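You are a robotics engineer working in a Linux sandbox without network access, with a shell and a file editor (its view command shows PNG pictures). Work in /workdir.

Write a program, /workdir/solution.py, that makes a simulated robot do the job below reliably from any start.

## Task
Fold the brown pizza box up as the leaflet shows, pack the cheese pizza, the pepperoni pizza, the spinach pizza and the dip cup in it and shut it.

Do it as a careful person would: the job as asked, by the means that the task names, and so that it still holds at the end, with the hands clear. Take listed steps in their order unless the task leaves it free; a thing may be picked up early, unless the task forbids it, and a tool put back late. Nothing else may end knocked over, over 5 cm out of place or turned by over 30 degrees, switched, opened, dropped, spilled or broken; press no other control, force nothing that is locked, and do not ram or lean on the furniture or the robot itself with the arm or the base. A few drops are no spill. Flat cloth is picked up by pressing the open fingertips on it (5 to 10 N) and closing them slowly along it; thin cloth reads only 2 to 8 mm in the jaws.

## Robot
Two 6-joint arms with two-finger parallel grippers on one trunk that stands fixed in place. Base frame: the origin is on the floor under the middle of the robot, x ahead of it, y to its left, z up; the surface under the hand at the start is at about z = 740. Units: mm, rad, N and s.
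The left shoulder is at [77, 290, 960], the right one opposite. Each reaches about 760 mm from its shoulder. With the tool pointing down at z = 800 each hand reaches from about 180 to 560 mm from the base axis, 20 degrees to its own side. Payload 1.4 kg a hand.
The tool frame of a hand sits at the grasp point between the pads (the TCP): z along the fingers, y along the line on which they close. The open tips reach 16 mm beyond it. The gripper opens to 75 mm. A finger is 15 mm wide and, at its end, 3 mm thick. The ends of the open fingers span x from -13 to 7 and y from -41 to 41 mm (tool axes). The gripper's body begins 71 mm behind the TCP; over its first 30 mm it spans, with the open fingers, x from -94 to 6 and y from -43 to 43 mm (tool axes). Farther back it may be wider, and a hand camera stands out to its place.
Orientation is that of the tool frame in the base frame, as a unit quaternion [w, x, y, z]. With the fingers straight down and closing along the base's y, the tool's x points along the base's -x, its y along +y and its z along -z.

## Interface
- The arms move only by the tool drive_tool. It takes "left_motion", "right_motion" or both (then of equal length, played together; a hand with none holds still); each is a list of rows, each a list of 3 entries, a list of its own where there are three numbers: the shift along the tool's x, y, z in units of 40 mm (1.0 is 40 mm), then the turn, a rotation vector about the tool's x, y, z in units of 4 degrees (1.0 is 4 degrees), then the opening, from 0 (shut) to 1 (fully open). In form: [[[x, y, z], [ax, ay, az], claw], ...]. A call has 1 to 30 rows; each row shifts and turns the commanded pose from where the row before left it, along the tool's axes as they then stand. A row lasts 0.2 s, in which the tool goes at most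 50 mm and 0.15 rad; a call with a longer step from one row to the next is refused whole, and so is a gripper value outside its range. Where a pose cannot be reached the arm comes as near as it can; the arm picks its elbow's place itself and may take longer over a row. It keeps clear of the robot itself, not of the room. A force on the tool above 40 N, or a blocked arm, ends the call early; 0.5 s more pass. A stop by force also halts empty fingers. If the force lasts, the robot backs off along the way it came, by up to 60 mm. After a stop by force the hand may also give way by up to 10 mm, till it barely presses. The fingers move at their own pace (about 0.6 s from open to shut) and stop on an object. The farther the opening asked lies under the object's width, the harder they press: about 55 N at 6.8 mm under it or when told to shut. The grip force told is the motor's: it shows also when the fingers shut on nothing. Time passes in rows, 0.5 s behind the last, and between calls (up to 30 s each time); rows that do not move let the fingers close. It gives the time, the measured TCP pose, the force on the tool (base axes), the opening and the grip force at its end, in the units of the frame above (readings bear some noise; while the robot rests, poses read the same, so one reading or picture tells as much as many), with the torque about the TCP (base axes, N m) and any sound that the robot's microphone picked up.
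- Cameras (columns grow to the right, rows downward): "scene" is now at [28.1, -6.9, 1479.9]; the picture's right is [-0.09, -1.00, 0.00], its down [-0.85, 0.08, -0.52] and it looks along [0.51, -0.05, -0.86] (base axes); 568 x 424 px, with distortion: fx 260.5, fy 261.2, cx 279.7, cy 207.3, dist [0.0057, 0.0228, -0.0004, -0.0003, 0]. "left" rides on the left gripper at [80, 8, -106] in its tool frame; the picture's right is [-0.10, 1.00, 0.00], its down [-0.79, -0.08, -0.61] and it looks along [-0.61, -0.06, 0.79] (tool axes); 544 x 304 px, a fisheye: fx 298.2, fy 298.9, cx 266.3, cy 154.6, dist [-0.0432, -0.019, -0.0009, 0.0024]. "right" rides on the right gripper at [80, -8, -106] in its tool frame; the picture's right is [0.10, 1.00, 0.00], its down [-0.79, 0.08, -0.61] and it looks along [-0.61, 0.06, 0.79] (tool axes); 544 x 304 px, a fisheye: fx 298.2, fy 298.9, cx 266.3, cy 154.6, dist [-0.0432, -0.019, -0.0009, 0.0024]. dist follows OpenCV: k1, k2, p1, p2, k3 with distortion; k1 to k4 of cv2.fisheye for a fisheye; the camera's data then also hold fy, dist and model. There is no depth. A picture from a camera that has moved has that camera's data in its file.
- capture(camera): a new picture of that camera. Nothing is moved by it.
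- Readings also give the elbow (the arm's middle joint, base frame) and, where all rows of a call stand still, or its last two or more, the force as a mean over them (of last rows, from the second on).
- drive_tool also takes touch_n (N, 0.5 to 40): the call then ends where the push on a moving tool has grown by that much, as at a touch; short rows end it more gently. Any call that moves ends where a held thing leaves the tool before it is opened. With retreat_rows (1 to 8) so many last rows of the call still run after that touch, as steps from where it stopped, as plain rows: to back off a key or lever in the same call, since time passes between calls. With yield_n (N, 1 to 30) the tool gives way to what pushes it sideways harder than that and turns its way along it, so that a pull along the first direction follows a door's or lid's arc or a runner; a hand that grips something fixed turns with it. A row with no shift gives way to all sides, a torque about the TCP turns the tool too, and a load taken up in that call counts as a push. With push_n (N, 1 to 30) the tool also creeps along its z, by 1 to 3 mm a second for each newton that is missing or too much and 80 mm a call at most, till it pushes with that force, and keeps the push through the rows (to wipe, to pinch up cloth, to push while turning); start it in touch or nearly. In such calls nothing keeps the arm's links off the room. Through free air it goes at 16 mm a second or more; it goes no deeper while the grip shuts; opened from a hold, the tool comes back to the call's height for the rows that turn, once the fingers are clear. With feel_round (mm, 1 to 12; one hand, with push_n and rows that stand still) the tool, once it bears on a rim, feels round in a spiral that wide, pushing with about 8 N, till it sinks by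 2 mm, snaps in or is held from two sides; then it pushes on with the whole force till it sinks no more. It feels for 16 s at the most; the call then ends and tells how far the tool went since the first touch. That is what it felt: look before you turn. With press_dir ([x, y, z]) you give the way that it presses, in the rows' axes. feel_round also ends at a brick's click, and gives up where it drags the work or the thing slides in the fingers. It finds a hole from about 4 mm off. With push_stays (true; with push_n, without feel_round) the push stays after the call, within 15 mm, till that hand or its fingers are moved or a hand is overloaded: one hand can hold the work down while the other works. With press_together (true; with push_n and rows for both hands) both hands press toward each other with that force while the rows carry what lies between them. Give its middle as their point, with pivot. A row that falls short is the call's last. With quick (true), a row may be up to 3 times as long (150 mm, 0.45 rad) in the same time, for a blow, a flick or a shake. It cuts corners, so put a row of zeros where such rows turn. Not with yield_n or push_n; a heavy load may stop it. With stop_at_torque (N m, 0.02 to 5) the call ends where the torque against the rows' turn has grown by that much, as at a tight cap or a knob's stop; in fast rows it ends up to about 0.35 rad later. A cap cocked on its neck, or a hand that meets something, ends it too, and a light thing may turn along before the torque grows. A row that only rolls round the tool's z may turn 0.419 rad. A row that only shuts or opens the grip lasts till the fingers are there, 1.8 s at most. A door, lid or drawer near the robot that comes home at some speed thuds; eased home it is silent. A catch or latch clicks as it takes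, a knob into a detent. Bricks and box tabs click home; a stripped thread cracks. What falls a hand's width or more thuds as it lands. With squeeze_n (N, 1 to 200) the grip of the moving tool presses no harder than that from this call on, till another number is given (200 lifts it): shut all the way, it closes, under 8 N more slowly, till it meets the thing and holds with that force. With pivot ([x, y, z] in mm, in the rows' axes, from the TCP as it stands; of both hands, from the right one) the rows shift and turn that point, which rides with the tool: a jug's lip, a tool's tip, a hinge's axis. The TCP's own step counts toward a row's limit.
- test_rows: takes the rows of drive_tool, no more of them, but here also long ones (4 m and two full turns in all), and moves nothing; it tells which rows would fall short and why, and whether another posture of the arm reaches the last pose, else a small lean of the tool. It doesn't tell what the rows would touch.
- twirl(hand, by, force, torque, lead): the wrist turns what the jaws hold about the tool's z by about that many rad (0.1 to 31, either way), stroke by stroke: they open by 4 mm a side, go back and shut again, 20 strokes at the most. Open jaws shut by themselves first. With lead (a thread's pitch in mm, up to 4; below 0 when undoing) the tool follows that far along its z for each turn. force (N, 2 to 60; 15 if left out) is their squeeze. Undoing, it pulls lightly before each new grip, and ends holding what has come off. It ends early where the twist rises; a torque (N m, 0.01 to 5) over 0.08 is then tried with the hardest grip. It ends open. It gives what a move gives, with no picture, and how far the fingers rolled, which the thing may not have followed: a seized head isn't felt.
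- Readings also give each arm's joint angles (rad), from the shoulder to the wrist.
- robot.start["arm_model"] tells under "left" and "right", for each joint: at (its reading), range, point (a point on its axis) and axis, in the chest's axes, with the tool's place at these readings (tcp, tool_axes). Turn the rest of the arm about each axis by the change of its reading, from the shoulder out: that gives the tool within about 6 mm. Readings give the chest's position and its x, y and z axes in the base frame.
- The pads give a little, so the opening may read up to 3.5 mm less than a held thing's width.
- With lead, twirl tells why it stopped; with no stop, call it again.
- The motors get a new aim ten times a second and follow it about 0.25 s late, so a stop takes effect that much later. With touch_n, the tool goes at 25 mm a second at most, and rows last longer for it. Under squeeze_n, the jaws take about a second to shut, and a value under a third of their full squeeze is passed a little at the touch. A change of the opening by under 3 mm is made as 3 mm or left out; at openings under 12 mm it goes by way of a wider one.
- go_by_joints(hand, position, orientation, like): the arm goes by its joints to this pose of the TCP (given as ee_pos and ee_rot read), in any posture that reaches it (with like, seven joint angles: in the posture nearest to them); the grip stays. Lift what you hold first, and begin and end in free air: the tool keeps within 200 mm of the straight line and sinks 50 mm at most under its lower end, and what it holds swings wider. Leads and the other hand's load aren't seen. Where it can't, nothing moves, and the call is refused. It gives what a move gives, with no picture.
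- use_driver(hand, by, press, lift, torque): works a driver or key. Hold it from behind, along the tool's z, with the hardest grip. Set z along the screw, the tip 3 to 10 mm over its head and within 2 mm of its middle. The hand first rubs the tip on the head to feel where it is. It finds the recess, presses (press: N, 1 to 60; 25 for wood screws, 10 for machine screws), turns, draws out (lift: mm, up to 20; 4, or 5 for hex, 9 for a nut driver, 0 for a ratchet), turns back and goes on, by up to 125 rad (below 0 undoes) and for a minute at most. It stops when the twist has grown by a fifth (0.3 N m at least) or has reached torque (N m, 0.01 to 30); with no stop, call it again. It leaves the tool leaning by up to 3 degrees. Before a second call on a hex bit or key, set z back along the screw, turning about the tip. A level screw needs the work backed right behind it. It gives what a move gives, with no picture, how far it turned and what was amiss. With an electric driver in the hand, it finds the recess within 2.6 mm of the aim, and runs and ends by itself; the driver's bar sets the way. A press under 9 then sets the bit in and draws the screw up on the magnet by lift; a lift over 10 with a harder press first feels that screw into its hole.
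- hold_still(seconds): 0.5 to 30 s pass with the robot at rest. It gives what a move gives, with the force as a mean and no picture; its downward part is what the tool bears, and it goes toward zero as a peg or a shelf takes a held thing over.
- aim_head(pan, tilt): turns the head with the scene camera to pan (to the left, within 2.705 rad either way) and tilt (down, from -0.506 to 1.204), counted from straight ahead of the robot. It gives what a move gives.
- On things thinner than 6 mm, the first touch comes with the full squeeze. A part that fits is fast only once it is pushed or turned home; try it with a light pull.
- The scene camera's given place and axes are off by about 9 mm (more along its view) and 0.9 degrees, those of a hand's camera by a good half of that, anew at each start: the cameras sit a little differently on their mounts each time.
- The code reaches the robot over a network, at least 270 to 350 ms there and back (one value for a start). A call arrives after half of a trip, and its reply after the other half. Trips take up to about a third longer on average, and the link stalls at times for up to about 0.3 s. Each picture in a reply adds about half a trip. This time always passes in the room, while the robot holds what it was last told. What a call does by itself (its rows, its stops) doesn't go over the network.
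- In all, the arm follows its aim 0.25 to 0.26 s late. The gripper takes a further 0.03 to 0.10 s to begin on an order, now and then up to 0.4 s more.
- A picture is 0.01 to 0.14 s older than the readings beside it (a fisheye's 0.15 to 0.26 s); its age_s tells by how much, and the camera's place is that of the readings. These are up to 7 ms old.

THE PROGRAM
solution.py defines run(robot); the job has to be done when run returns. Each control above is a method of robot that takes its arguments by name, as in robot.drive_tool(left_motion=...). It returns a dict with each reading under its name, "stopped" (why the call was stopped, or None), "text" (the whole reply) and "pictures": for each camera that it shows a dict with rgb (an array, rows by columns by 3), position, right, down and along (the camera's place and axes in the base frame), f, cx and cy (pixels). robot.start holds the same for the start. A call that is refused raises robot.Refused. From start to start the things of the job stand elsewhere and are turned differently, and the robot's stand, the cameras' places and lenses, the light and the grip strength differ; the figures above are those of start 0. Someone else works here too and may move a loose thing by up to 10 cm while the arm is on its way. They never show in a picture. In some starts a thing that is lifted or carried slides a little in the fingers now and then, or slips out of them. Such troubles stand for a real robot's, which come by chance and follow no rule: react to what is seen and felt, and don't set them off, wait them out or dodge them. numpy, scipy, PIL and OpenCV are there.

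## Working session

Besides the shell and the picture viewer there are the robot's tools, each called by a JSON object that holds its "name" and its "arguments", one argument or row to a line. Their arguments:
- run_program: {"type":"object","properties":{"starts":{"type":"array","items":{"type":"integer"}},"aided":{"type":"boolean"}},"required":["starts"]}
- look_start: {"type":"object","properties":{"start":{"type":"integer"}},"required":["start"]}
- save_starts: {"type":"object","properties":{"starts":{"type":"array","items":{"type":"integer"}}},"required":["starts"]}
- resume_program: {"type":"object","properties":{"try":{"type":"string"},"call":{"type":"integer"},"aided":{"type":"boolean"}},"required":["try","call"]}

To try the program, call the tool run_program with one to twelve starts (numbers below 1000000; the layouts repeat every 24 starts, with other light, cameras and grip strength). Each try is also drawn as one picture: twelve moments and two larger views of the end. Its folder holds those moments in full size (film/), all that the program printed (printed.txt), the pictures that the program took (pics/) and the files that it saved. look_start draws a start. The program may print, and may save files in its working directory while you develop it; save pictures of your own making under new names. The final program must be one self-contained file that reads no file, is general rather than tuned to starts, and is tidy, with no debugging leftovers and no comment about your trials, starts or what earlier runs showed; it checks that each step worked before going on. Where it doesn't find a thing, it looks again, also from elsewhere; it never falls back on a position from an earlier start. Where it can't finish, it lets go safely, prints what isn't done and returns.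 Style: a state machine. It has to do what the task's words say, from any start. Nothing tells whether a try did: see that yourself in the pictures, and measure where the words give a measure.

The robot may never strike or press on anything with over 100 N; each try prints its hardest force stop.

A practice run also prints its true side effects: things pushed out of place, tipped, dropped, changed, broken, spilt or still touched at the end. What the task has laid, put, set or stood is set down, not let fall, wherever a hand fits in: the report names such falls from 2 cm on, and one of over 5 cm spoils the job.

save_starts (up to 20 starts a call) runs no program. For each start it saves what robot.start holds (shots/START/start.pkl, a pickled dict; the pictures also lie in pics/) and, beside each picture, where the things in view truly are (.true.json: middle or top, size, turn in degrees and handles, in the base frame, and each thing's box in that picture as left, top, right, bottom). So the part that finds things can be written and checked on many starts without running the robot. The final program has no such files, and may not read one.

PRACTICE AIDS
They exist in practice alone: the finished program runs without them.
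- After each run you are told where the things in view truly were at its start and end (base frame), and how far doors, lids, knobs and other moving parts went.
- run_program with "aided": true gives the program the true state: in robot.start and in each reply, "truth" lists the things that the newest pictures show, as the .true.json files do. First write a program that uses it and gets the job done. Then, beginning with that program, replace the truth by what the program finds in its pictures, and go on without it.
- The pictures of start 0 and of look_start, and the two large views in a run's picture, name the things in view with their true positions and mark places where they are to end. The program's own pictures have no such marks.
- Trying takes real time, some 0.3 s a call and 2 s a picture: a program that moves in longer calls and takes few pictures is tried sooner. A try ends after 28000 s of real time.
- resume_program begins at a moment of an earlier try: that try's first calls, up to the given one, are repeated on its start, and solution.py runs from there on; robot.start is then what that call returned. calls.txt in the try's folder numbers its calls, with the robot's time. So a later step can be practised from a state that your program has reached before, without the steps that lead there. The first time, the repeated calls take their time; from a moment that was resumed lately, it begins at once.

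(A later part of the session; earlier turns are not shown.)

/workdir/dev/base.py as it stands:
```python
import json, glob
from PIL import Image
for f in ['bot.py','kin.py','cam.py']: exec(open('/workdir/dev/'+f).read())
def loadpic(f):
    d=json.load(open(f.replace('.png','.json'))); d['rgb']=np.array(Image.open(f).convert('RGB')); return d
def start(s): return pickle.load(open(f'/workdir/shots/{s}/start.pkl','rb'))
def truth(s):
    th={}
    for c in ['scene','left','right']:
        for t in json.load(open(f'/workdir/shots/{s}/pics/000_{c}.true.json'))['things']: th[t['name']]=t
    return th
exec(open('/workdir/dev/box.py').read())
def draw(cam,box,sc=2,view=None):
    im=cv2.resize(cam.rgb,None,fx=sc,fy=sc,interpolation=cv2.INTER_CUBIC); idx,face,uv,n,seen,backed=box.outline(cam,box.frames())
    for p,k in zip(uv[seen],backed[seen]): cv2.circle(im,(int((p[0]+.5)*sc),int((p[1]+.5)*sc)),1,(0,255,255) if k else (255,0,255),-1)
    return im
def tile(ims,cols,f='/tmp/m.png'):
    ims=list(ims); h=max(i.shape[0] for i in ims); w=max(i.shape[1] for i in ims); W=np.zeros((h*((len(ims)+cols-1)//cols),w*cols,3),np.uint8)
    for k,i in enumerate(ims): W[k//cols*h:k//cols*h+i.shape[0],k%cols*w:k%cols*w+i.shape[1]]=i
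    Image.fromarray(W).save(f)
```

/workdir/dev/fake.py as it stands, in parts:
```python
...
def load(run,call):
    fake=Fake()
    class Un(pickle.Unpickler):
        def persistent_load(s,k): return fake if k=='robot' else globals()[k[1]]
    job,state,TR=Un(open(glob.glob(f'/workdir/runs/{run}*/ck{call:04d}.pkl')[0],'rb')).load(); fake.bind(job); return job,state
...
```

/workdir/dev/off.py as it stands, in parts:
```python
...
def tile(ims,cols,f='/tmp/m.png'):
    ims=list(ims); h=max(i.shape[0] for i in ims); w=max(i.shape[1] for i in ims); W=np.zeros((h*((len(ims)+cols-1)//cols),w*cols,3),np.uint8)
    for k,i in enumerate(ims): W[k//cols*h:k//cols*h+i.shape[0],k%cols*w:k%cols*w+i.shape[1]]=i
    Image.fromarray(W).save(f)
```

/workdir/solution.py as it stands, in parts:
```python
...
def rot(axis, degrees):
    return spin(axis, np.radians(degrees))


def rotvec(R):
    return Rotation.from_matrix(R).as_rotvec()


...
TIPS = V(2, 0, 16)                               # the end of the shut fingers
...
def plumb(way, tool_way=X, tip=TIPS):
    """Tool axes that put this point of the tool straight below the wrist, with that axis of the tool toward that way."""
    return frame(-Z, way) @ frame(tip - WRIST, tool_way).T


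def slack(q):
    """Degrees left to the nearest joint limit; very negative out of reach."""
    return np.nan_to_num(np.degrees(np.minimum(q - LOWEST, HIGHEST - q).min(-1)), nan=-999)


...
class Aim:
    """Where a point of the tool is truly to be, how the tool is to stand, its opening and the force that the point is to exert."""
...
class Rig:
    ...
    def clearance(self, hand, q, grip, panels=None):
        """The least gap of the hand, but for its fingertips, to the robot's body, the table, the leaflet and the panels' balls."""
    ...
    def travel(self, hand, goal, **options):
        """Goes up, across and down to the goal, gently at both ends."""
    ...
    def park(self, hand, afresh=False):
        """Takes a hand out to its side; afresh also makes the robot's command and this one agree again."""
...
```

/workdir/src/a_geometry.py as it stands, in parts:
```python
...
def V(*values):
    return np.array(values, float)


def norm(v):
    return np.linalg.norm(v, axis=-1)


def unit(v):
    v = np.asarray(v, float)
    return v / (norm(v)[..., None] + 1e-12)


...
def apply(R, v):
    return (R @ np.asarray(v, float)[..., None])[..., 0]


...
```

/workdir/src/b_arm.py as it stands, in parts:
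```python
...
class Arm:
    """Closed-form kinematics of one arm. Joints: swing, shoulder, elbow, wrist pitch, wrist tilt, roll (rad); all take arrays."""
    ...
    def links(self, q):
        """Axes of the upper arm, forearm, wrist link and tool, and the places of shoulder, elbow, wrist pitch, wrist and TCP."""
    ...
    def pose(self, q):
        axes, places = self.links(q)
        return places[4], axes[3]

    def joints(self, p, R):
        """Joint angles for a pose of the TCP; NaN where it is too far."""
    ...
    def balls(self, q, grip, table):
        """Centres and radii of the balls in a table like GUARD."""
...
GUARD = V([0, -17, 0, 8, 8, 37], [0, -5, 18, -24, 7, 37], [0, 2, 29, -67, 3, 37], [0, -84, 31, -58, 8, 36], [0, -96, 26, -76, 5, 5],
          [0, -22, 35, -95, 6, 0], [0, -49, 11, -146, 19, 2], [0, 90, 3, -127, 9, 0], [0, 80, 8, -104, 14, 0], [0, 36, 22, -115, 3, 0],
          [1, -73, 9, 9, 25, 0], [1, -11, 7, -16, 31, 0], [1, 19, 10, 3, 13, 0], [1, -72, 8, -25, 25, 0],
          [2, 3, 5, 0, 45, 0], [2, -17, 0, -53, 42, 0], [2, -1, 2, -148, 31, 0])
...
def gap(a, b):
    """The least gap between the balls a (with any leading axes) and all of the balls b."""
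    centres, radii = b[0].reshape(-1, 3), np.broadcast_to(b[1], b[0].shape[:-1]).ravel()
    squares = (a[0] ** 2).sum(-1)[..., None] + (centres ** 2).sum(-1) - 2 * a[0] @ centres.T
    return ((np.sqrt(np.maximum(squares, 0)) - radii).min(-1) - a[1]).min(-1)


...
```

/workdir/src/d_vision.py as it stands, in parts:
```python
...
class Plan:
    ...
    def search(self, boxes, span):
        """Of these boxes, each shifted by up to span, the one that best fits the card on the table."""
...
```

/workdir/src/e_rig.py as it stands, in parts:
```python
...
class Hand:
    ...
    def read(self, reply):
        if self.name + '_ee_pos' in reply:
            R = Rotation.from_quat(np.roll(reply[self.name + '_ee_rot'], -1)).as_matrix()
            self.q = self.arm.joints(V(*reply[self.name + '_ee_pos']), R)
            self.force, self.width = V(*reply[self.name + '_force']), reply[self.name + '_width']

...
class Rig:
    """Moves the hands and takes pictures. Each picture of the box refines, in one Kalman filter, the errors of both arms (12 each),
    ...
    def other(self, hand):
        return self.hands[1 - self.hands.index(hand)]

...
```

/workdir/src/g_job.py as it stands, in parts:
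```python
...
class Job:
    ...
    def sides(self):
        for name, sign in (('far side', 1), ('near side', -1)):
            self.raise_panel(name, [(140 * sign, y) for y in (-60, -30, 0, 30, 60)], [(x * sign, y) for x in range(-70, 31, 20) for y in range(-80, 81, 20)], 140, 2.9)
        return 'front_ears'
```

{"name": "resume_program", "arguments": {
  "try": "031_start4",
  "call": 96,
  "aided": true
}}

```text
start 4: the program ran to its end; ended at 200 s after 2 calls; force stops 0; side effects: none; picture: runs/032_start4/film.png
truly, at the start (base frame, mm): brown pizza box middle [466.0, -72.0, 741.0], turned 5.0 degrees; cheese pizza middle [469.0, 381.0, 760.0], turned -53.0 degrees; brown pizza box inside top [466.0, -70.0, 743.0], turned 5.0 degrees; pepperoni pizza middle [594.0, -483.0, 760.0], turned 113.0 degrees; spinach pizza middle [548.0, 441.0, 760.0], turned 27.0 degrees; dip cup middle [498.0, -454.0, 762.0], turned 73.0 degrees; brown pizza box left front ear middle [362.0, -204.0, 741.0], turned to -0.0 degrees (shut 90.0, open 0.0); brown pizza box left side middle [351.0, -82.0, 741.0], turned to 0.0 degrees (shut 90.0, open 0.0); brown pizza box front wall middle [477.0, -192.0, 741.0], turned to -0.0 degrees (shut 90.0, open 0.0); brown pizza box wall top middle [479.0, -219.0, 741.0], turned to -0.0 degrees (shut 90.0, open 0.0); brown pizza box inner wall middle [482.0, -246.0, 741.0], turned to 0.0 degrees (shut 90.0, open 0.0); brown pizza box left back ear middle [340.0, 37.0, 741.0], turned to 0.0 degrees (shut 90.0, open 0.0); brown pizza box right front ear middle [592.0, -183.0, 741.0], turned to -0.0 degrees (shut 90.0, open 0.0); brown pizza box back wall middle [454.0, 49.0, 741.0], turned to -0.0 degrees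 (shut 90.0, open 0.0); brown pizza box right side middle [581.0, -61.0, 741.0], turned to 0.0 degrees (shut 90.0, open 0.0); brown pizza box lid flap middle [433.0, 274.0, 741.0], turned to 0.0 degrees (shut 90.0, open 0.0)
truly, at the end (base frame, mm): brown pizza box middle [397.0, -86.0, 742.0], turned 1.0 degrees; cheese pizza middle [469.0, 381.0, 760.0], turned -53.0 degrees; brown pizza box inside top [397.0, -85.0, 743.0], turned 1.0 degrees; pepperoni pizza middle [594.0, -483.0, 760.0], turned 113.0 degrees; spinach pizza middle [548.0, 441.0, 760.0], turned 27.0 degrees; dip cup middle [498.0, -454.0, 762.0], turned 73.0 degrees; brown pizza box right side middle [513.0, -84.0, 742.0], turned to 0.1 degrees (shut 90.0, open 0.0); brown pizza box right front ear middle [516.0, -206.0, 742.0], turned to 0.0 degrees (shut 90.0, open 0.0); brown pizza box front wall middle [400.0, -207.0, 742.0], turned to 0.0 degrees (shut 90.0, open 0.0); brown pizza box wall top middle [401.0, -235.0, 742.0], turned to -0.0 degrees (shut 90.0, open 0.0); brown pizza box inner wall middle [401.0, -261.0, 742.0], turned to -0.0 degrees (shut 90.0, open 0.0); brown pizza box right back ear middle [510.0, 36.0, 742.0], turned to 0.0 degrees (shut 90.0, open 0.0); brown pizza box back wall middle [394.0, 34.0, 742.0], turned to -0.0 degrees (shut 90.0, open 0.0); brown pizza box left side middle [282.0, -89.0, 742.0], turned to 0.0 degrees (shut 90.0, open 0.0); brown pizza box left front ear middle [285.0, -212.0, 742.0], turned to 0.0 degrees (shut 90.0, open 0.0); brown pizza box left back ear middle [279.0, 31.0, 742.0], turned to 0.0 degrees (shut 90.0, open 0.0)
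truly, parts that move: brown pizza box left front ear turns from 90 (shut) to 0 (open) degrees: -0 at the start, -0 to -0 on the way, 0 at the end; brown pizza box left side turns from 90 (shut) to 0 (open) degrees: 0 at the start, 0 to 0 on the way, 0 at the end; brown pizza box front wall turns from 90 (shut) to 0 (open) degrees: -0 at the start, -0 to -0 on the way, 0 at the end; brown pizza box wall top turns from 90 (shut) to 0 (open) degrees: -0 at the start, -0 to -0 on the way, -0 at the end; brown pizza box inner wall turns from 90 (shut) to 0 (open) degrees: 0 at the start, 0 to 0 on the way, -0 at the end; brown pizza box left back ear turns from 90 (shut) to 0 (open) degrees: 0 at the start, 0 to 0 on the way, 0 at the end; brown pizza box right front ear turns from 90 (shut) to 0 (open) degrees: -0 at the start, -0 to -0 on the way, 0 at the end; brown pizza box back wall turns from 90 (shut) to 0 (open) degrees: -0 at the start, -0 to -0 on the way, -0 at the end
#96 far side 2.0329936432615296 right [ 91.5 -60.    1.5] [-0.19, 0.25, -0.95] holder [-50. -60.   3.] [0.17, -0.42, -0.89]
Traceback (most recent call last):
  File "solution.py", line 811, in press
    self.travel(hand, aim.shifted(16 * Z))
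    ~~~~~~~~~~~^^^^^^^^^^^^^^^^^^^^^^^^^^^
  File "solution.py", line 691, in travel
    self.play({hand: path}, still=2, **options)
    ~~~~~~~~~^^^^^^^^^^^^^^^^^^^^^^^^^^^^^^^^^^
  File "solution.py", line 616, in play
    raise Trouble(f'a move ended early: {reply["stopped"] or reply["text"]}')
<run_path>.Trouble: a move ended early: clock: 199.4
left_ee_pos: [397.6, -55.0, 1054.0]
left_ee_rot: [0.229, 0.638, 0.733, -0.054]
left_force: [-3.3, 3.9, -2.9]
left_moment: [0.1, -0.03, -0.03]
left_width: 0.0
left_finger_force: 37.8
left_joint angles: [0.843, 0.73, 0.0, 0.546, 1.393, 1.522, -0.578]
left_elbow: [190.0, 154.1, 1157.0]
left hand out of reach, approached as far as the arm can: row 23 (row 23: the arm would meet the other arm; short by 31.0 mm and 0.052 rad)
right_ee_pos: [510.4, -142.4, 788.8]
right_ee_rot: [0.034, -0.693, 0.699, 0.172]
right_force: [1.3, -0.1, 1.3]
right_moment: [-0.09, 0.03, -0.03]
right_width: 75.0
right_finger_force: 0.1
right_joint angles: [0.304, 1.18, 0.0, 0.75, 1.314, 1.232, -1.276]
right_elbow: [311.9, -220.9, 1061.0]
left joints allow a turn about the tool's z of: [1.396, -2.618]
chest position: [-0.1, 0.1, 960.0]
chest axes: [[1.0, 0.0, 0.0], [0.0, 1.0, 0.0], [0.0, 0.0, 1.0]]
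head pan, tilt: [0.019, 1.035]
```

```bash
cd /workdir; cat $(ls -d runs/*/ | tail -1)detail.txt | grep -v " land " | cut -c1-170
```

```text
(no output)
```

```bash
cd /workdir; cat > /tmp/t2.py <<'E'
exec(open('/workdir/dev/fake.py').read())
L,Rr=Arm(1),Arm(-1)
def q(A,p,w): return A.joints(V(*p),Rotation.from_quat(np.roll(w,-1)).as_matrix())
qr=q(Rr,[510.4, -142.4, 788.8],[0.034, -0.693, 0.699, 0.172])
for p,w in (([397.6, -55.0, 1054.0],[0.229, 0.638, 0.733, -0.054]),([383.2, -116.0, 823.0],[0.238, 0.671, 0.699, -0.071])):
    ql=q(L,p,w); a=L.balls(ql,0,GUARD); b=Rr.balls(qr,1,GUARD)
    D=norm(a[0][:,None]-b[0])-a[1][:,None]-b[1]; 
    for k in np.argsort(D.ravel())[:4]:
        i,j=divmod(k,len(b[1])); print(D[i,j].round(),GUARD[i%len(GUARD)],GUARD[j%len(GUARD)],a[0][i],b[0][j])
    print(np.array(L.links(ql)[1]),np.array(Rr.links(qr)[1]))
E
python3 /tmp/t2.py; sed -n 1,60p dev/fitpair5.py; ls -la dev/D.npy
```

```text
76.0 [  0. -17.   0.   8.   8.  37.] [   2.   -1.    2. -148.   31.    0.] [ 401.1  -73.5 1053.8] [ 410.2 -187.9 1049.2]
76.0 [  0. -17.   0.   8.   8.  37.] [   2.   -1.    2. -148.   31.    0.] [ 401.1  -73.5 1053.8] [ 410.2 -187.9 1049.2]
80.0 [  0. -17.   0.   8.   8.  37.] [   2.   -1.    2. -148.   31.    0.] [ 401.1  -73.5 1053.8] [ 411.4 -191.7 1049.2]
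80.0 [  0. -17.   0.   8.   8.  37.] [   2.   -1.    2. -148.   31.    0.] [ 401.1  -73.5 1053.8] [ 411.4 -191.7 1049.2]
[[  73.3  285.1  960. ]
 [ 189.9  154.1 1157.3]
 [ 334.4   -8.2 1285.3]
 [ 356.8  -33.4 1219.4]
 [ 397.6  -55.  1054. ]] [[  79.1 -294.   960. ]
 [ 312.  -220.8 1060.5]
 [ 550.9 -145.8 1030.8]
 [ 543.7 -148.   957.2]
 [ 510.4 -142.4  788.8]]
8.0 [  1. -73.   9.   9.  25.   0.] [   2.   -1.    2. -148.   31.    0.] [ 376.4 -146.8 1014.4] [ 410.2 -187.9 1049.2]
9.0 [  1. -73.   9.   9.  25.   0.] [   2.   -1.    2. -148.   31.    0.] [ 390.9 -136.2 1014.4] [ 410.2 -187.9 1049.2]
11.0 [  1. -73.   9.   9.  25.   0.] [   2.   -1.    2. -148.   31.    0.] [ 376.4 -146.8 1014.4] [ 411.4 -191.7 1049.2]
13.0 [  1. -73.   9.   9.  25.   0.] [   2.   -1.    2. -148.   31.    0.] [ 390.9 -136.2 1014.4] [ 411.4 -191.7 1049.2]
[[  71.8  283.9  960. ]
 [ 183.5  131.6 1144.5]
 [ 322.3  -57.7 1052.3]
 [ 343.2  -86.3  987.4]
 [ 383.2 -116.   823. ]] [[  79.1 -294.   960. ]
 [ 312.  -220.8 1060.5]
 [ 550.9 -145.8 1030.8]
 [ 543.7 -148.   957.2]
 [ 510.4 -142.4  788.8]]
src=open('fitpair3.py').read(); exec(src[:src.index('init=')])
init=[(0,[0,3,8,12,37]),(0,[-8,10,-25,16,37]),(0,[-15,18,-55,18,37]),(0,[-60,18,-55,18,37]),(0,[-100,25,-73,18,5]),(0,[-15,22,-95,18,0]),(0,[-50,20,-125,24,0]),(0,[81,14,-120,20,0]),(0,[40,14,-107,18,0]),
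 (2,[-70,12,0,28,0]),(2,[0,18,0,30,0]),(2,[62,8,0,28,0]),(3,[0,25,0,35,0]),(3,[0,10,-70,35,0]),(3,[0,10,-140,30,0])]
src=open("fitpair3.py").read(); fr=[a for a,b in init]; exec(src[src.index('def cen'):src.index('x0=np.array')])
x0=np.array([b for a,b in init],float).ravel(); x=x0.copy()
for T in (2,.5):
    x=least_squares(lambda x:np.r_[dist(x,T),(x-x0)*np.tile([.5,.5,.5,.7,2],len(fr))],x,loss='soft_l1',f_scale=4,max_nfev=15).x
print(np.c_[fr,x.reshape(-1,5),dist(x,1,True)].round().astype(int).tolist()); print(np.percentile(dist(x,.01),[1,5,25,50,75,95,99]))
-rw-r--r-- 1 agent agent 46400 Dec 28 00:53 dev/D.npy
```

View /workdir/runs/032_start4/film.png

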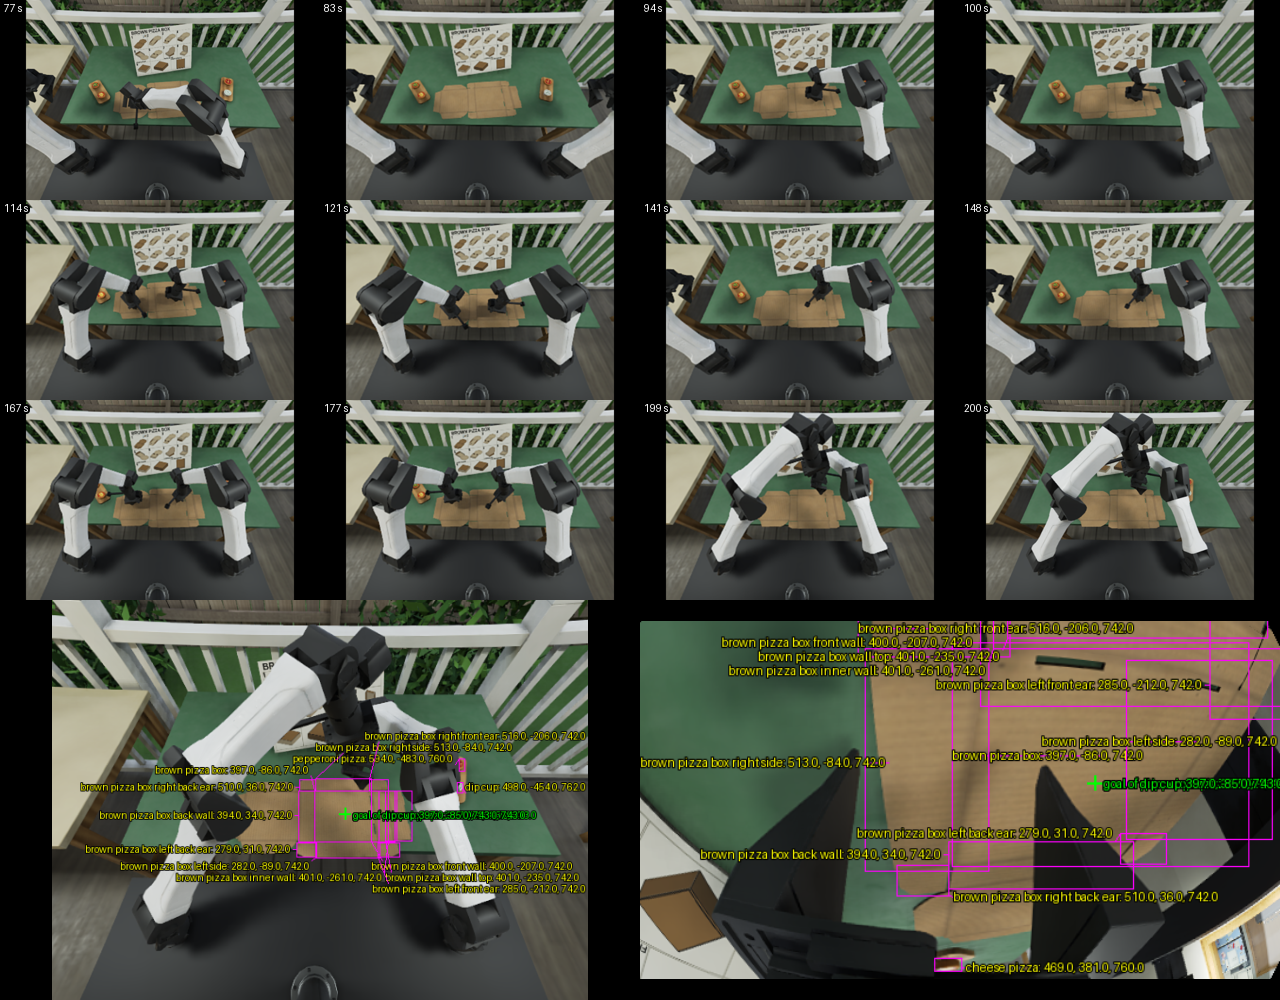

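```bash
cd /workdir; cat > /tmp/t.py <<'E'
exec(open('/workdir/dev/fake.py').read())
job,state=load('031',96)
old=Rig.play
def play(s,paths,*a,**k):
    if s.robot.n==1:
        for h,path in paths.items():
            o=s.other(h)
            for i,(q,g) in enumerate(path): print(i+1,h.arm.pose(q)[0],np.degrees(q),gap(h.balls(q,g,GUARD),o.balls(o.sent,1,GUARD)).round())
        raise SystemExit
    old(s,paths,*a,**k)
Rig.play=play
job.sides()
E
python3 /tmp/t.py | sed -n 15,45p; cat dev/fitpair3.py | head -30; cat dev/e11.py
```

```text
14 [ 465.8  237.8 1058. ] [-11.6  26.9  52.9  82.4   2.   36.5] 274.0
15 [ 469.9  200.3 1058.1] [-16.3  28.8  50.1  82.    2.1  36.1] 241.0
16 [ 470.3  162.6 1058. ] [-21.   30.7  47.4  81.5   2.3  35.6] 211.0
17 [ 467.1  125.  1057.8] [-25.6  32.5  44.8  81.1   2.5  35.1] 181.0
18 [ 460.5   87.9 1057.5] [-30.1  34.3  42.2  80.7   2.6  34.7] 153.0
19 [ 450.6   51.5 1057. ] [-34.5  36.1  39.6  80.4   2.8  34.2] 130.0
20 [ 437.4   16.2 1056.4] [-38.9  37.8  37.1  80.    2.9  33.8] 114.0
21 [ 421.2  -17.9 1055.6] [-43.2  39.5  34.6  79.6   3.1  33.3] 96.0
22 [ 402.2  -50.5 1054.8] [-47.4  41.2  32.2  79.2   3.2  32.9] 80.0
23 [ 380.5  -81.3 1053.9] [-51.6  42.9  29.8  78.8   3.3  32.5] 53.0
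24 [ 356.4 -110.3 1052.9] [-55.7  44.5  27.4  78.5   3.5  32.1] 41.0
25 [ 330.  -137.2 1051.8] [-59.7  46.2  25.1  78.1   3.6  31.7] 49.0
26 [ 335.5 -156.8 1025.8] [-60.2  49.3  26.   73.9   3.7  31.7] 37.0
27 [ 337.3 -159.7  988.3] [-60.2  43.3  46.1  59.8   3.7  31.7] 38.0
28 [ 337.2 -159.4  950.4] [-60.2  41.1  58.6  49.5   3.7  31.7] 28.0
29 [ 337.3 -159.6  912.7] [-60.2  41.2  67.   41.    3.7  31.7] 37.0
30 [ 337.3 -159.6  874.9] [-60.2  42.6  73.2  33.3   3.7  31.7] 19.0
31 [ 337.3 -159.7  837.2] [-60.2  45.2  77.7  26.3   3.7  31.7] 18.0
32 [ 337.3 -159.7  808.9] [-60.2  47.7  80.1  21.5   3.7  31.7] 29.0
33 [ 337.4 -159.8  790.1] [-60.2  49.6  81.2  18.4   3.7  31.7] 36.0
34 [ 337.3 -159.7  780.7] [-60.2  50.6  81.7  16.9   3.7  31.7] 40.0
src=open('fitpair.py').read(); exec(src[:src.index('# spheres')].replace("print((pts-p)@R, axs@R)",""))
def frames(S):
    p,R,pts,axs,g,sd=S; W=p+R@V(-44,0,-166)
    def F(z,x): return np.stack([x,np.cross(z,x),z],-1)
    u=W-pts[:,3]; u/=np.linalg.norm(u,axis=1)[:,None]; v=pts[:,3]-pts[:,2]; v/=np.linalg.norm(v,axis=1)[:,None]
    return [(p,R),(W,F(R[:,:,2],-axs[:,4])),(W,F(np.cross(-axs[:,4],axs[:,3]),-axs[:,4])),(pts[:,3],F(v,np.cross(axs[:,3],v)))]
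FR=[frames(S) for S in P]
init=[(0,[0,0,0,10]),(0,[-10,0,-40,15]),(0,[-44,0,-70,25]),(0,[-80,0,-75,15]),(0,[-10,0,-80,15]),(0,[-44,0,-110,35]),(0,[80,0,-106,15]),(0,[40,0,-110,10]),
 (1,[0,0,0,40]),(2,[0,0,0,35]),(2,[-40,0,0,35]),(2,[40,0,0,30]),(3,[0,0,0,50]),(3,[0,0,-70,35]),(3,[0,0,-140,35])]
fr=[a for a,b in init]
def cen(x,s):
    X_=x.reshape(-1,5); C=[];r=[];idx=[]
    for k,(f,a) in enumerate(zip(fr,X_)):
        o,R=FR[s][f]; g=P[s][4]
        for sg in (1,-1): C.append(o+np.einsum('nij,nj->ni',R,np.c_[a[0]+0*g,sg*(a[1]+a[4]*g*(f==0)),a[2]+0*g])); r.append(a[3]); idx.append(k)
    return np.stack(C,1),np.array(r),np.array(idx)
def dist(x,T,cnt=False):
    C0,r0,idx=cen(x,0);C1,r1,_=cen(x,1)
    d=(np.sqrt(np.maximum((C0**2).sum(2)[:,:,None]+(C1**2).sum(2)[:,None]-2*C0@C1.transpose(0,2,1),0))-r0[:,None]-r1).reshape(len(C0),-1); m=d.min(1)
    if cnt: k=d.argmin(1); return np.bincount(np.r_[idx[k//len(r0)],idx[k%len(r0)]],minlength=len(fr))
    return m-T*np.log(np.exp(-(d-m[:,None])/T).sum(1))
x0=np.array([b+[30 if i<2 else 0] for i,(a,b) in enumerate(init)],float); x0[:,1]=8; x0=x0.ravel(); x=x0.copy()
for T in (5,2,.5):
    x=least_squares(lambda x:np.r_[dist(x,T),(x-x0)*.1],x,loss='soft_l1',f_scale=3,max_nfev=25).x
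print(np.c_[fr,x.reshape(-1,5),dist(x,1,True)]); print(np.percentile(dist(x,.01),[1,5,25,50,75,95,99]))
def run(robot):
    b = Bot(robot); b.verbose = False; rng = np.random.default_rng(1); data = []
    t = [t for t in robot.start['truth'] if t['name'] == 'brown pizza box'][0]; c = V(*t['centre'][:2], 740); B = rot(Z, t['yaw'])
    b.go(left=(V(300, 550, 950), DOWN, 1.), right=(V(300, -550, 950), DOWN, 1.))
    for h, sg in (('right', -1), ('left', 1)):
        H = Hand(b, h); n = 0
        while n < 16:
            P = c + B @ V(rng.uniform(-130, 130), rng.uniform(-150, 100) if sg < 0 else rng.uniform(0, 300), rng.uniform(70, 110))
            az = np.degrees(np.arctan2(*(P - H.base)[1::-1]))
            R = rot(Z, az) @ rot(Y, -rng.uniform(-10, 35)) @ rot(X, rng.uniform(-25, 25)) @ rot(Z, rng.uniform(-100, 100)) @ DOWN
            q, e = H.A.ik(P - 16 * R[:, 2], R, margin=.15); C, r = hull(H.A, q, 1.)
            if e > 1 or (C[:, 2] - r).min() < 775 or (C[:, 0] - r).min() < 200 or (C[:, 0] + r).max() > c[0] + 150: continue
            b.go(**{h: (b.cmd[h][0] * [1, 1, 0] + 900 * Z, b.cmd[h][1], 1.)}) if 0 else None
            H.fly(P, R, 1.); n += 1; r = dict(b.r); cam = b.snap(h)
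            data.append((h, b.pose(h), b.q(h), b.r['pictures'][h], b.truth['brown pizza box']))
        b.snap('scene')
        b.go(**{h: (V(300, 550 * sg, 950), DOWN, 1.)})
    pickle.dump(data, open('data.pkl', 'wb'))
```

```bash
cd /workdir; grep -l test_rows dev/*.py; cat dev/e9.py; cat dev/fitpair.py | head -30; ls runs/*/*.pkl | grep -v -e ck -e view -e log.pkl
```

```text
dev/e5.py
dev/e9.py
def run(robot):
    b = Bot(robot); b.verbose = False; rng = np.random.default_rng(1); log = []
    def rnd(s, steep):
        az = -s * rng.uniform(10, 60)
        return rot(Z, az) @ rot(Y, -rng.uniform(-25, steep)) @ rot(X, rng.uniform(-35, 35)) @ DOWN @ rot(Z, rng.uniform(-115, 115))
    for rep in range(28):
        h, o, s = ('left', 'right', 1) if rep % 2 else ('right', 'left', -1)
        while True:
            p, R = V(rng.uniform(330, 450), rng.uniform(-70, 70), 900), rnd(s, 35)
            if b.arm[h].ik(p, R)[1] < 1: break
        g = float(rng.choice([0, 1])); go = float(rng.choice([0, 1]))
        b.go(**{o: (V(360, -s * 380, 950), DOWN, go)}); b.go(**{h: (p, R, g)}); A = b.arm[o]; n = 0
        while n < 30:
            Ro = rnd(-s, 70); d = unit(V(rng.uniform(-1.3, 1.3), -s * rng.uniform(0, 1), rng.uniform(0, 1) * (rng.random() < .3)))
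            T = p + V(*rng.uniform(-40, 40, 2), rng.uniform(-20, 130) * (rng.random() < .5))
            ps = []; qs = []; q = None
            for r in np.arange(240, -20, -10.):
                q, e = A.ik(T + d * r, Ro, q)
                if e < 1: ps.append(T + d * r); qs.append(q)
                elif ps: break
            if len(ps) < 14: continue
            p0, R0 = b.cmd[o]; rows = []
            for pk in [ps[0] - s * 60 * Y * (A.ik(ps[0] - s * 60 * Y, Ro)[1] < 1)] + ps:
                rows.append([(R0.T @ (pk - p0) / 40).tolist(), (np.degrees(rvec(R0.T @ Ro)) / 4).tolist(), go]); p0, R0 = pk, Ro
            r = robot.test_rows(**{o + '_motion': rows}); n += 1
            log.append((h, b.q(h), b.cmd[h], g, o, go, Ro, ps, qs, r['text']))
        pickle.dump(log, open('pair.pkl', 'wb'))
    for l in log[:4]: print(l[-1][:300])
exec(open('/workdir/dev/base.py').read())
import re
from scipy.optimize import least_squares
m=start(4)['arm_model']; A={h:Arm(m[h],V(0,0,960)) for h in HANDS}
L=pickle.load(open('/workdir/runs/020_start4/pair.pkl','rb')); D=[]
def desc(h,q,g):
    p,R,pts,axs=A[h].fk(q,True); return p,R,pts,axs,g,(1 if h=='left' else -1)
p,R,pts,axs,_,_=desc('left',V(0,.4,1.7,1,1.57,0),1); print((pts-p)@R, axs@R)
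for h,q,cmd,g,o,go,Ro,ps,qs,txt in L:
    k=re.search(r'row (\d+): the arm would meet the other arm; short by ([\d.]+) mm and ([\d.]+)',txt)
    if not k or int(k[1])<4 or float(k[3])>.02 or float(k[2])>16: continue
    first=int(re.search(r'row (\d+)',txt)[1])
    if first!=int(k[1]): continue
    i=int(k[1])-2; pb=ps[i]+unit(ps[0]-ps[1])*float(k[2]); qb,e=A[o].ik(pb,Ro,qs[i])
    D.append((desc(h,q,g),desc(o,qb,go)))
print(len(L),len(D))
P=[[np.array([d[s][k] for d in D]) for k in range(6)] for s in (0,1)]
# spheres: tool-frame (x,y,z,r); y scaled by side for the camera; fingers add opening
fin=[[0,2,8,6],[-5,6,-18,10],[-15,10,-45,14],[-50,10,-55,14]]
body=[[-15,0,-85,25],[-70,0,-85,25],[-44,0,-110,35],[-44,0,-150,35],[80,8,-106,22],[40,8,-110,15]]
def spheres(x,S):
    p,R,pts,axs,g,sd=S; F=x[:16].reshape(4,4); Bd=x[16:40].reshape(6,4); C=[];r=[]
    for f in F:
        for s in (1,-1): C.append(p+np.einsum('nij,nj->ni',R,np.c_[f[0]+0*g,s*(f[1]+37.5*g),f[2]+0*g])); r.append(f[3])
    for f in Bd: C.append(p+np.einsum('nij,nj->ni',R,np.c_[f[0]+0*g,f[1]*sd,f[2]+0*g])); r.append(f[3])
    W=p+R@V(-44,0,-x[40]); 
    C.append(pts[:,4]+axs[:,4]*x[41]);r.append(x[42]); C.append(pts[:,3]);r.append(x[43])
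    for t in (.25,.5,.75): C.append(pts[:,3]*(1-t)+pts[:,2]*t);r.append(x[44])
    return np.stack(C,1),np.array(r)
def dist(x,T):
runs/014_start12/selfcol.pkl
runs/020_start4/pair.pkl
runs/029_start0/data.pkl
runs/029_start4/data.pkl
```

```bash
cd /workdir; cat src/[a-e]_*.py > solution.py; cat >> solution.py <<'E'
import pickle, re
BIG = np.r_[GUARD, V([2, -30, 0, -100, 45, 0], [2, -40, 0, -150, 45, 0], [2, -50, 0, -200, 50, 0], [2, 0, 0, -252, 55, 0])]
def run(robot):
    rig = Rig(robot); rng = np.random.default_rng(2); log = []
    def rnd(hand, lo, hi):
        while True:
            p = V(rng.uniform(270, 560), hand.arm.side * rng.uniform(-200, 170), rng.uniform(lo, hi))
            R = rot(Z, rng.uniform(0, 360)) @ rot(X, rng.uniform(0, 50)) @ plumb(rot(Z, rng.uniform(0, 360)) @ X)
            q = hand.joints(p, R, TIPS)
            if slack(q) > 5 and rig.clearance(hand, q, 1) > 20: return Aim(p, R, float(rng.integers(2))), q
    for h in rig.hands: rig.park(h, True)
    for rep in range(16):
        h = rig.hands[rep % 2]; o = rig.other(h); rig.park(o, True)
        aim, _ = rnd(h, 800, 830); rig.travel(h, aim); B = h.balls(h.q, aim.grip, BIG); n = 0
        while n < 45:
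            a, q1 = rnd(o, 760, 1050 if n % 3 == 0 else 860)
            if not -45 < gap(o.balls(q1, 1, BIG), B) < -15: continue
            A = o.balls(q1, 1, BIG); D = norm(A[0][:, None] - B[0]) - A[1][:, None] - B[1]; i, j = divmod(D.argmin(), len(B[1]))
            if BIG[i % len(BIG), 0] + BIG[j % len(BIG), 0] < (2 if n % 4 else 1): continue
            way = np.linspace(o.sent, q1, 200); g = gap(o.balls(way, 1, BIG), B); k = np.argmax(g < 45); m = np.argmax(g < -14)
            p, R = o.arm.pose(np.r_[[o.sent], np.linspace(o.sent, way[k], 6)[1:], np.linspace(way[k], way[min(m + 8, 199)], 25)[1:]]); qs = o.arm.joints(p, R)
            rows = [[(R[k].T @ (p[k + 1] - p[k]) / 40).tolist(), (np.degrees(rotvec(R[k].T @ R[k + 1])) / 4).tolist(), 1.] for k in range(len(p) - 1)]
            r = robot.test_rows(**{o.name + '_motion': rows}); n += 1
            log.append((h.arm.side, h.q, h.sent, aim.grip, qs, r['text']))
        pickle.dump(log, open('pair2.pkl', 'wb'))
    print(log[0][-1][:300])
E
```

```text
(no output)
```

{"name": "run_program", "arguments": {
  "starts": [4],
  "aided": true
}}

```text
start 4: the program ran to its end; ended at 439 s after 771 calls; force stops 0; side effects: none; picture: runs/033_start4/film.png
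truly, at the start (base frame, mm): brown pizza box middle [466.0, -72.0, 741.0], turned 5.0 degrees; cheese pizza middle [469.0, 381.0, 760.0], turned -53.0 degrees; brown pizza box inside top [466.0, -70.0, 743.0], turned 5.0 degrees; pepperoni pizza middle [594.0, -483.0, 760.0], turned 113.0 degrees; spinach pizza middle [548.0, 441.0, 760.0], turned 27.0 degrees; dip cup middle [498.0, -454.0, 762.0], turned 73.0 degrees; brown pizza box left front ear middle [362.0, -204.0, 741.0], turned to -0.0 degrees (shut 90.0, open 0.0); brown pizza box left side middle [351.0, -82.0, 741.0], turned to 0.0 degrees (shut 90.0, open 0.0); brown pizza box front wall middle [477.0, -192.0, 741.0], turned to -0.0 degrees (shut 90.0, open 0.0); brown pizza box wall top middle [479.0, -219.0, 741.0], turned to -0.0 degrees (shut 90.0, open 0.0); brown pizza box inner wall middle [482.0, -246.0, 741.0], turned to 0.0 degrees (shut 90.0, open 0.0); brown pizza box left back ear middle [340.0, 37.0, 741.0], turned to 0.0 degrees (shut 90.0, open 0.0); brown pizza box right front ear middle [592.0, -183.0, 741.0], turned to -0.0 degrees (shut 90.0, open 0.0); brown pizza box back wall middle [454.0, 49.0, 741.0], turned to -0.0 degrees (shut 90.0, open 0.0); brown pizza box right side middle [581.0, -61.0, 741.0], turned to 0.0 degrees (shut 90.0, open 0.0); brown pizza box lid flap middle [433.0, 274.0, 741.0], turned to 0.0 degrees (shut 90.0, open 0.0)
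truly, at the end (base frame, mm): brown pizza box middle [466.0, -72.0, 741.0], turned 5.0 degrees; cheese pizza middle [469.0, 381.0, 760.0], turned -53.0 degrees; brown pizza box inside top [466.0, -70.0, 743.0], turned 5.0 degrees; pepperoni pizza middle [594.0, -483.0, 760.0], turned 113.0 degrees; spinach pizza middle [548.0, 441.0, 760.0], turned 27.0 degrees; dip cup middle [498.0, -454.0, 762.0], turned 73.0 degrees; brown pizza box right side middle [581.0, -61.0, 741.0], turned to 0.0 degrees (shut 90.0, open 0.0); brown pizza box front wall middle [477.0, -192.0, 741.0], turned to -0.0 degrees (shut 90.0, open 0.0); brown pizza box right front ear middle [592.0, -183.0, 741.0], turned to -0.0 degrees (shut 90.0, open 0.0); brown pizza box wall top middle [479.0, -219.0, 741.0], turned to -0.0 degrees (shut 90.0, open 0.0); brown pizza box right back ear middle [569.0, 59.0, 741.0], turned to 0.0 degrees (shut 90.0, open 0.0); brown pizza box back wall middle [454.0, 49.0, 741.0], turned to -0.0 degrees (shut 90.0, open 0.0); brown pizza box inner wall middle [482.0, -246.0, 741.0], turned to 0.0 degrees (shut 90.0, open 0.0); brown pizza box left side middle [351.0, -82.0, 741.0], turned to 0.0 degrees (shut 90.0, open 0.0); brown pizza box left front ear middle [362.0, -204.0, 741.0], turned to -0.0 degrees (shut 90.0, open 0.0); brown pizza box left back ear middle [340.0, 37.0, 741.0], turned to 0.0 degrees (shut 90.0, open 0.0)
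truly, parts that move: brown pizza box left front ear turns from 90 (shut) to 0 (open) degrees: -0 at the start, -0 to -0 on the way, -0 at the end; brown pizza box left side turns from 90 (shut) to 0 (open) degrees: 0 at the start, 0 to 0 on the way, 0 at the end; brown pizza box front wall turns from 90 (shut) to 0 (open) degrees: -0 at the start, -0 to -0 on the way, -0 at the end; brown pizza box wall top turns from 90 (shut) to 0 (open) degrees: -0 at the start, -0 to -0 on the way, -0 at the end; brown pizza box inner wall turns from 90 (shut) to 0 (open) degrees: 0 at the start, 0 to 0 on the way, 0 at the end; brown pizza box left back ear turns from 90 (shut) to 0 (open) degrees: 0 at the start, 0 to 0 on the way, 0 at the end; brown pizza box right front ear turns from 90 (shut) to 0 (open) degrees: -0 at the start, -0 to -0 on the way, -0 at the end; brown pizza box back wall turns from 90 (shut) to 0 (open) degrees: -0 at the start, -0 to -0 on the way, -0 at the end
right hand would fall short: row 21, 22, 23, 24, 25, 26, 27, 28, 29 (row 21: the arm would meet the other arm; short by 4.0 mm and 0.0 rad; no clear posture reaches the last pose from here; it does with the tool turned by [0.401, -0.314, -0.105] rad about the base axes)
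```

```bash
cd /workdir; cat > dev/fitguard.py <<'E'
exec(open('/workdir/dev/off.py').read())
import re
from scipy.optimize import least_squares
AR={1:Arm(1),-1:Arm(-1)}; D=[]; free=[]
for sd,q,sent,g,qs,txt in pickle.load(open('/workdir/runs/033_start4/pair2.pkl','rb')):
    k=re.search(r'row (\d+): the arm would meet the other arm; short by ([\d.]+) mm and ([\d.]+)',txt)
    if not k:
        if 'short' not in txt: free.append((sd,q,g,qs[-1],1.))
        continue
    i=int(k[1])
    if i!=int(re.search(r'row (\d+)',txt)[1]): continue
    p,R=AR[-sd].pose(qs[i-1:i+1]); L=norm(p[1]-p[0]); f=np.clip(float(k[2])/L,0,1)
    if L>25: print('long',i,end=' '); continue
    D.append((sd,q,g,qs[i]+(qs[i-1]-qs[i])*f,1.))
n2=len(D)
for h,q,cmd,g,o,go,Ro,ps,qs,txt in pickle.load(open('/workdir/runs/020_start4/pair.pkl','rb')):
    k=re.search(r'row (\d+): the arm would meet the other arm; short by ([\d.]+) mm and ([\d.]+)',txt)
    if not k or int(k[1])<4 or float(k[3])>.02 or float(k[2])>16 or int(re.search(r'row (\d+)',txt)[1])!=int(k[1]): continue
    i=int(k[1])-2; pb=ps[i]+unit(ps[0]-ps[1])*float(k[2]); sd=1 if h=='left' else -1
    D.append((sd,AR[sd].joints(*cmd),g,AR[-sd].joints(pb,Ro),go))
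def qq(A,p,w): return A.joints(V(*p),Rotation.from_quat(np.roll(w,-1)).as_matrix())
qr=qq(AR[-1],[510.4, -142.4, 788.8],[0.034, -0.693, 0.699, 0.172])
D+=[(-1,qr,1,qq(AR[1],[397.6, -55.0, 1054.0],[0.229, 0.638, 0.733, -0.054]),0),(-1,qr,1,qq(AR[1],[383.2, -116.0, 823.0],[0.238, 0.671, 0.699, -0.071]),0)]
D=[d for d in D if np.isfinite(d[1]).all() and np.isfinite(d[3]).all()]
print(n2,len(D),len(free))
def old(D): return np.array([gap(AR[s].balls(q,g,GUARD),AR[-s].balls(q2,g2,GUARD)) for s,q,g,q2,g2 in D])
o=old(D); print(np.percentile(o[:n2],[1,5,25,50,75,95,99]),np.percentile(o[n2:],[1,5,25,50,75,95,99]))
def fr(s,q):
    (u,f,d,t),(sh,el,pi,wr,tcp)=AR[s].links(q); return np.array([t,d,f,u]),np.array([tcp,wr,pi,el])
FR=[[np.array(x) for x in zip(*[fr(d[0]*(1-2*k),d[1+2*k]) for d in D])]+[np.array([d[2+2*k] for d in D])] for k in (0,1)]
init=np.r_[GUARD[:14],V([2,0,15,0,35,0],[2,-12,10,-50,32,0],[2,-25,10,-100,32,0],[2,-37,10,-150,32,0],[2,-48,10,-200,35,0],[2,-50,10,-245,35,0],[2,0,15,-252,45,0],[2,35,10,0,20,0],[2,20,10,-50,20,0],[2,20,10,-130,20,0],[3,0,10,-70,40,0])]
link=np.tile(init[:,0].astype(int),2)
def cen(x,k):
    T=x.reshape(-1,4); A,O,g=FR[k]; half=T[None,:,:3]+g[:,None,None]*init[:,5][:,None]*Y
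    return O[:,link]+apply(A[:,link],np.concatenate([half,half*[1,-1,1]],1)),np.tile(T[:,3],2)
def dist(x,T,cnt=False):
    C0,r=cen(x,0);C1,_=cen(x,1)
    d=(np.sqrt(np.maximum((C0**2).sum(2)[:,:,None]+(C1**2).sum(2)[:,None]-2*C0@C1.transpose(0,2,1),0))-r[:,None]-r).reshape(len(C0),-1); m=d.min(1)
    if cnt: k=d.argmin(1); return np.bincount(np.r_[k//len(r),k%len(r)]%len(init),minlength=len(init))
    return m-T*np.log(np.exp(-(d-m[:,None])/T).sum(1))
x0=init[:,1:5].ravel().copy(); x=x0.copy()
for T in (3,1,.5):
    x=least_squares(lambda x:np.r_[dist(x,T),(x-x0)*.2],x,loss='soft_l1',f_scale=4,max_nfev=14).x
print(np.c_[init[:,0],x.reshape(-1,4),init[:,5],dist(x,1,True)].round().astype(int).tolist()); d=dist(x,.01); print(np.percentile(d[:n2],[1,5,25,50,75,95,99]),np.percentile(d[n2:],[1,5,25,50,75,95,99]),d[-2:])
E
time python3 dev/fitguard.py
```

```text
710 1224 10
[-16.  -10.   -4.8  -1.6   1.4   7.5  12.8] [-15.6  -7.9  -2.8  -0.3   1.9   6.2  10.6]
[[0, -16, 3, 5, 6, 37, 41], [0, -9, 21, -21, 4, 37, 36], [0, 1, 28, -61, 4, 37, 60], [0, -87, 22, -58, 11, 36, 305], [0, -94, 19, -83, 6, 5, 99], [0, -20, 41, -96, 4, 0, 55], [0, -46, 0, -156, 31, 2, 161], [0, 89, 0, -131, 8, 0, 89], [0, 86, 7, -108, 3, 0, 40], [0, 28, 10, -117, 1, 0, 30], [1, -74, 7, 7, 25, 0, 704], [1, -12, 5, -34, 35, 0, 97], [1, 16, 18, -4, 12, 0, 33], [1, -71, 4, -21, 28, 0, 384], [2, 1, 6, 4, 43, 0, 182], [2, -18, 0, -41, 40, 0, 16], [2, -28, 0, -104, 34, 0, 14], [2, -33, 7, -150, 31, 0, 4], [2, -47, 32, -210, 50, 0, 11], [2, -50, 10, -245, 35, 0, 0], [2, -3, 30, -252, 49, 0, 4], [2, 21, 17, -4, 26, 0, 58], [2, 12, 6, -46, 23, 0, 25], [2, 4, 8, -132, 5, 0, 0], [3, -1, 6, -69, 37, 0, 0]]
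[-8.4 -5.6 -2.4 -0.3  1.9  6.9 12.3] [-9.6 -4.3 -1.6  0.2  2.7  7.2 12. ] [9.8 2.8]
real	2m23.573s
user	2m16.440s
sys	0m10.437s
```

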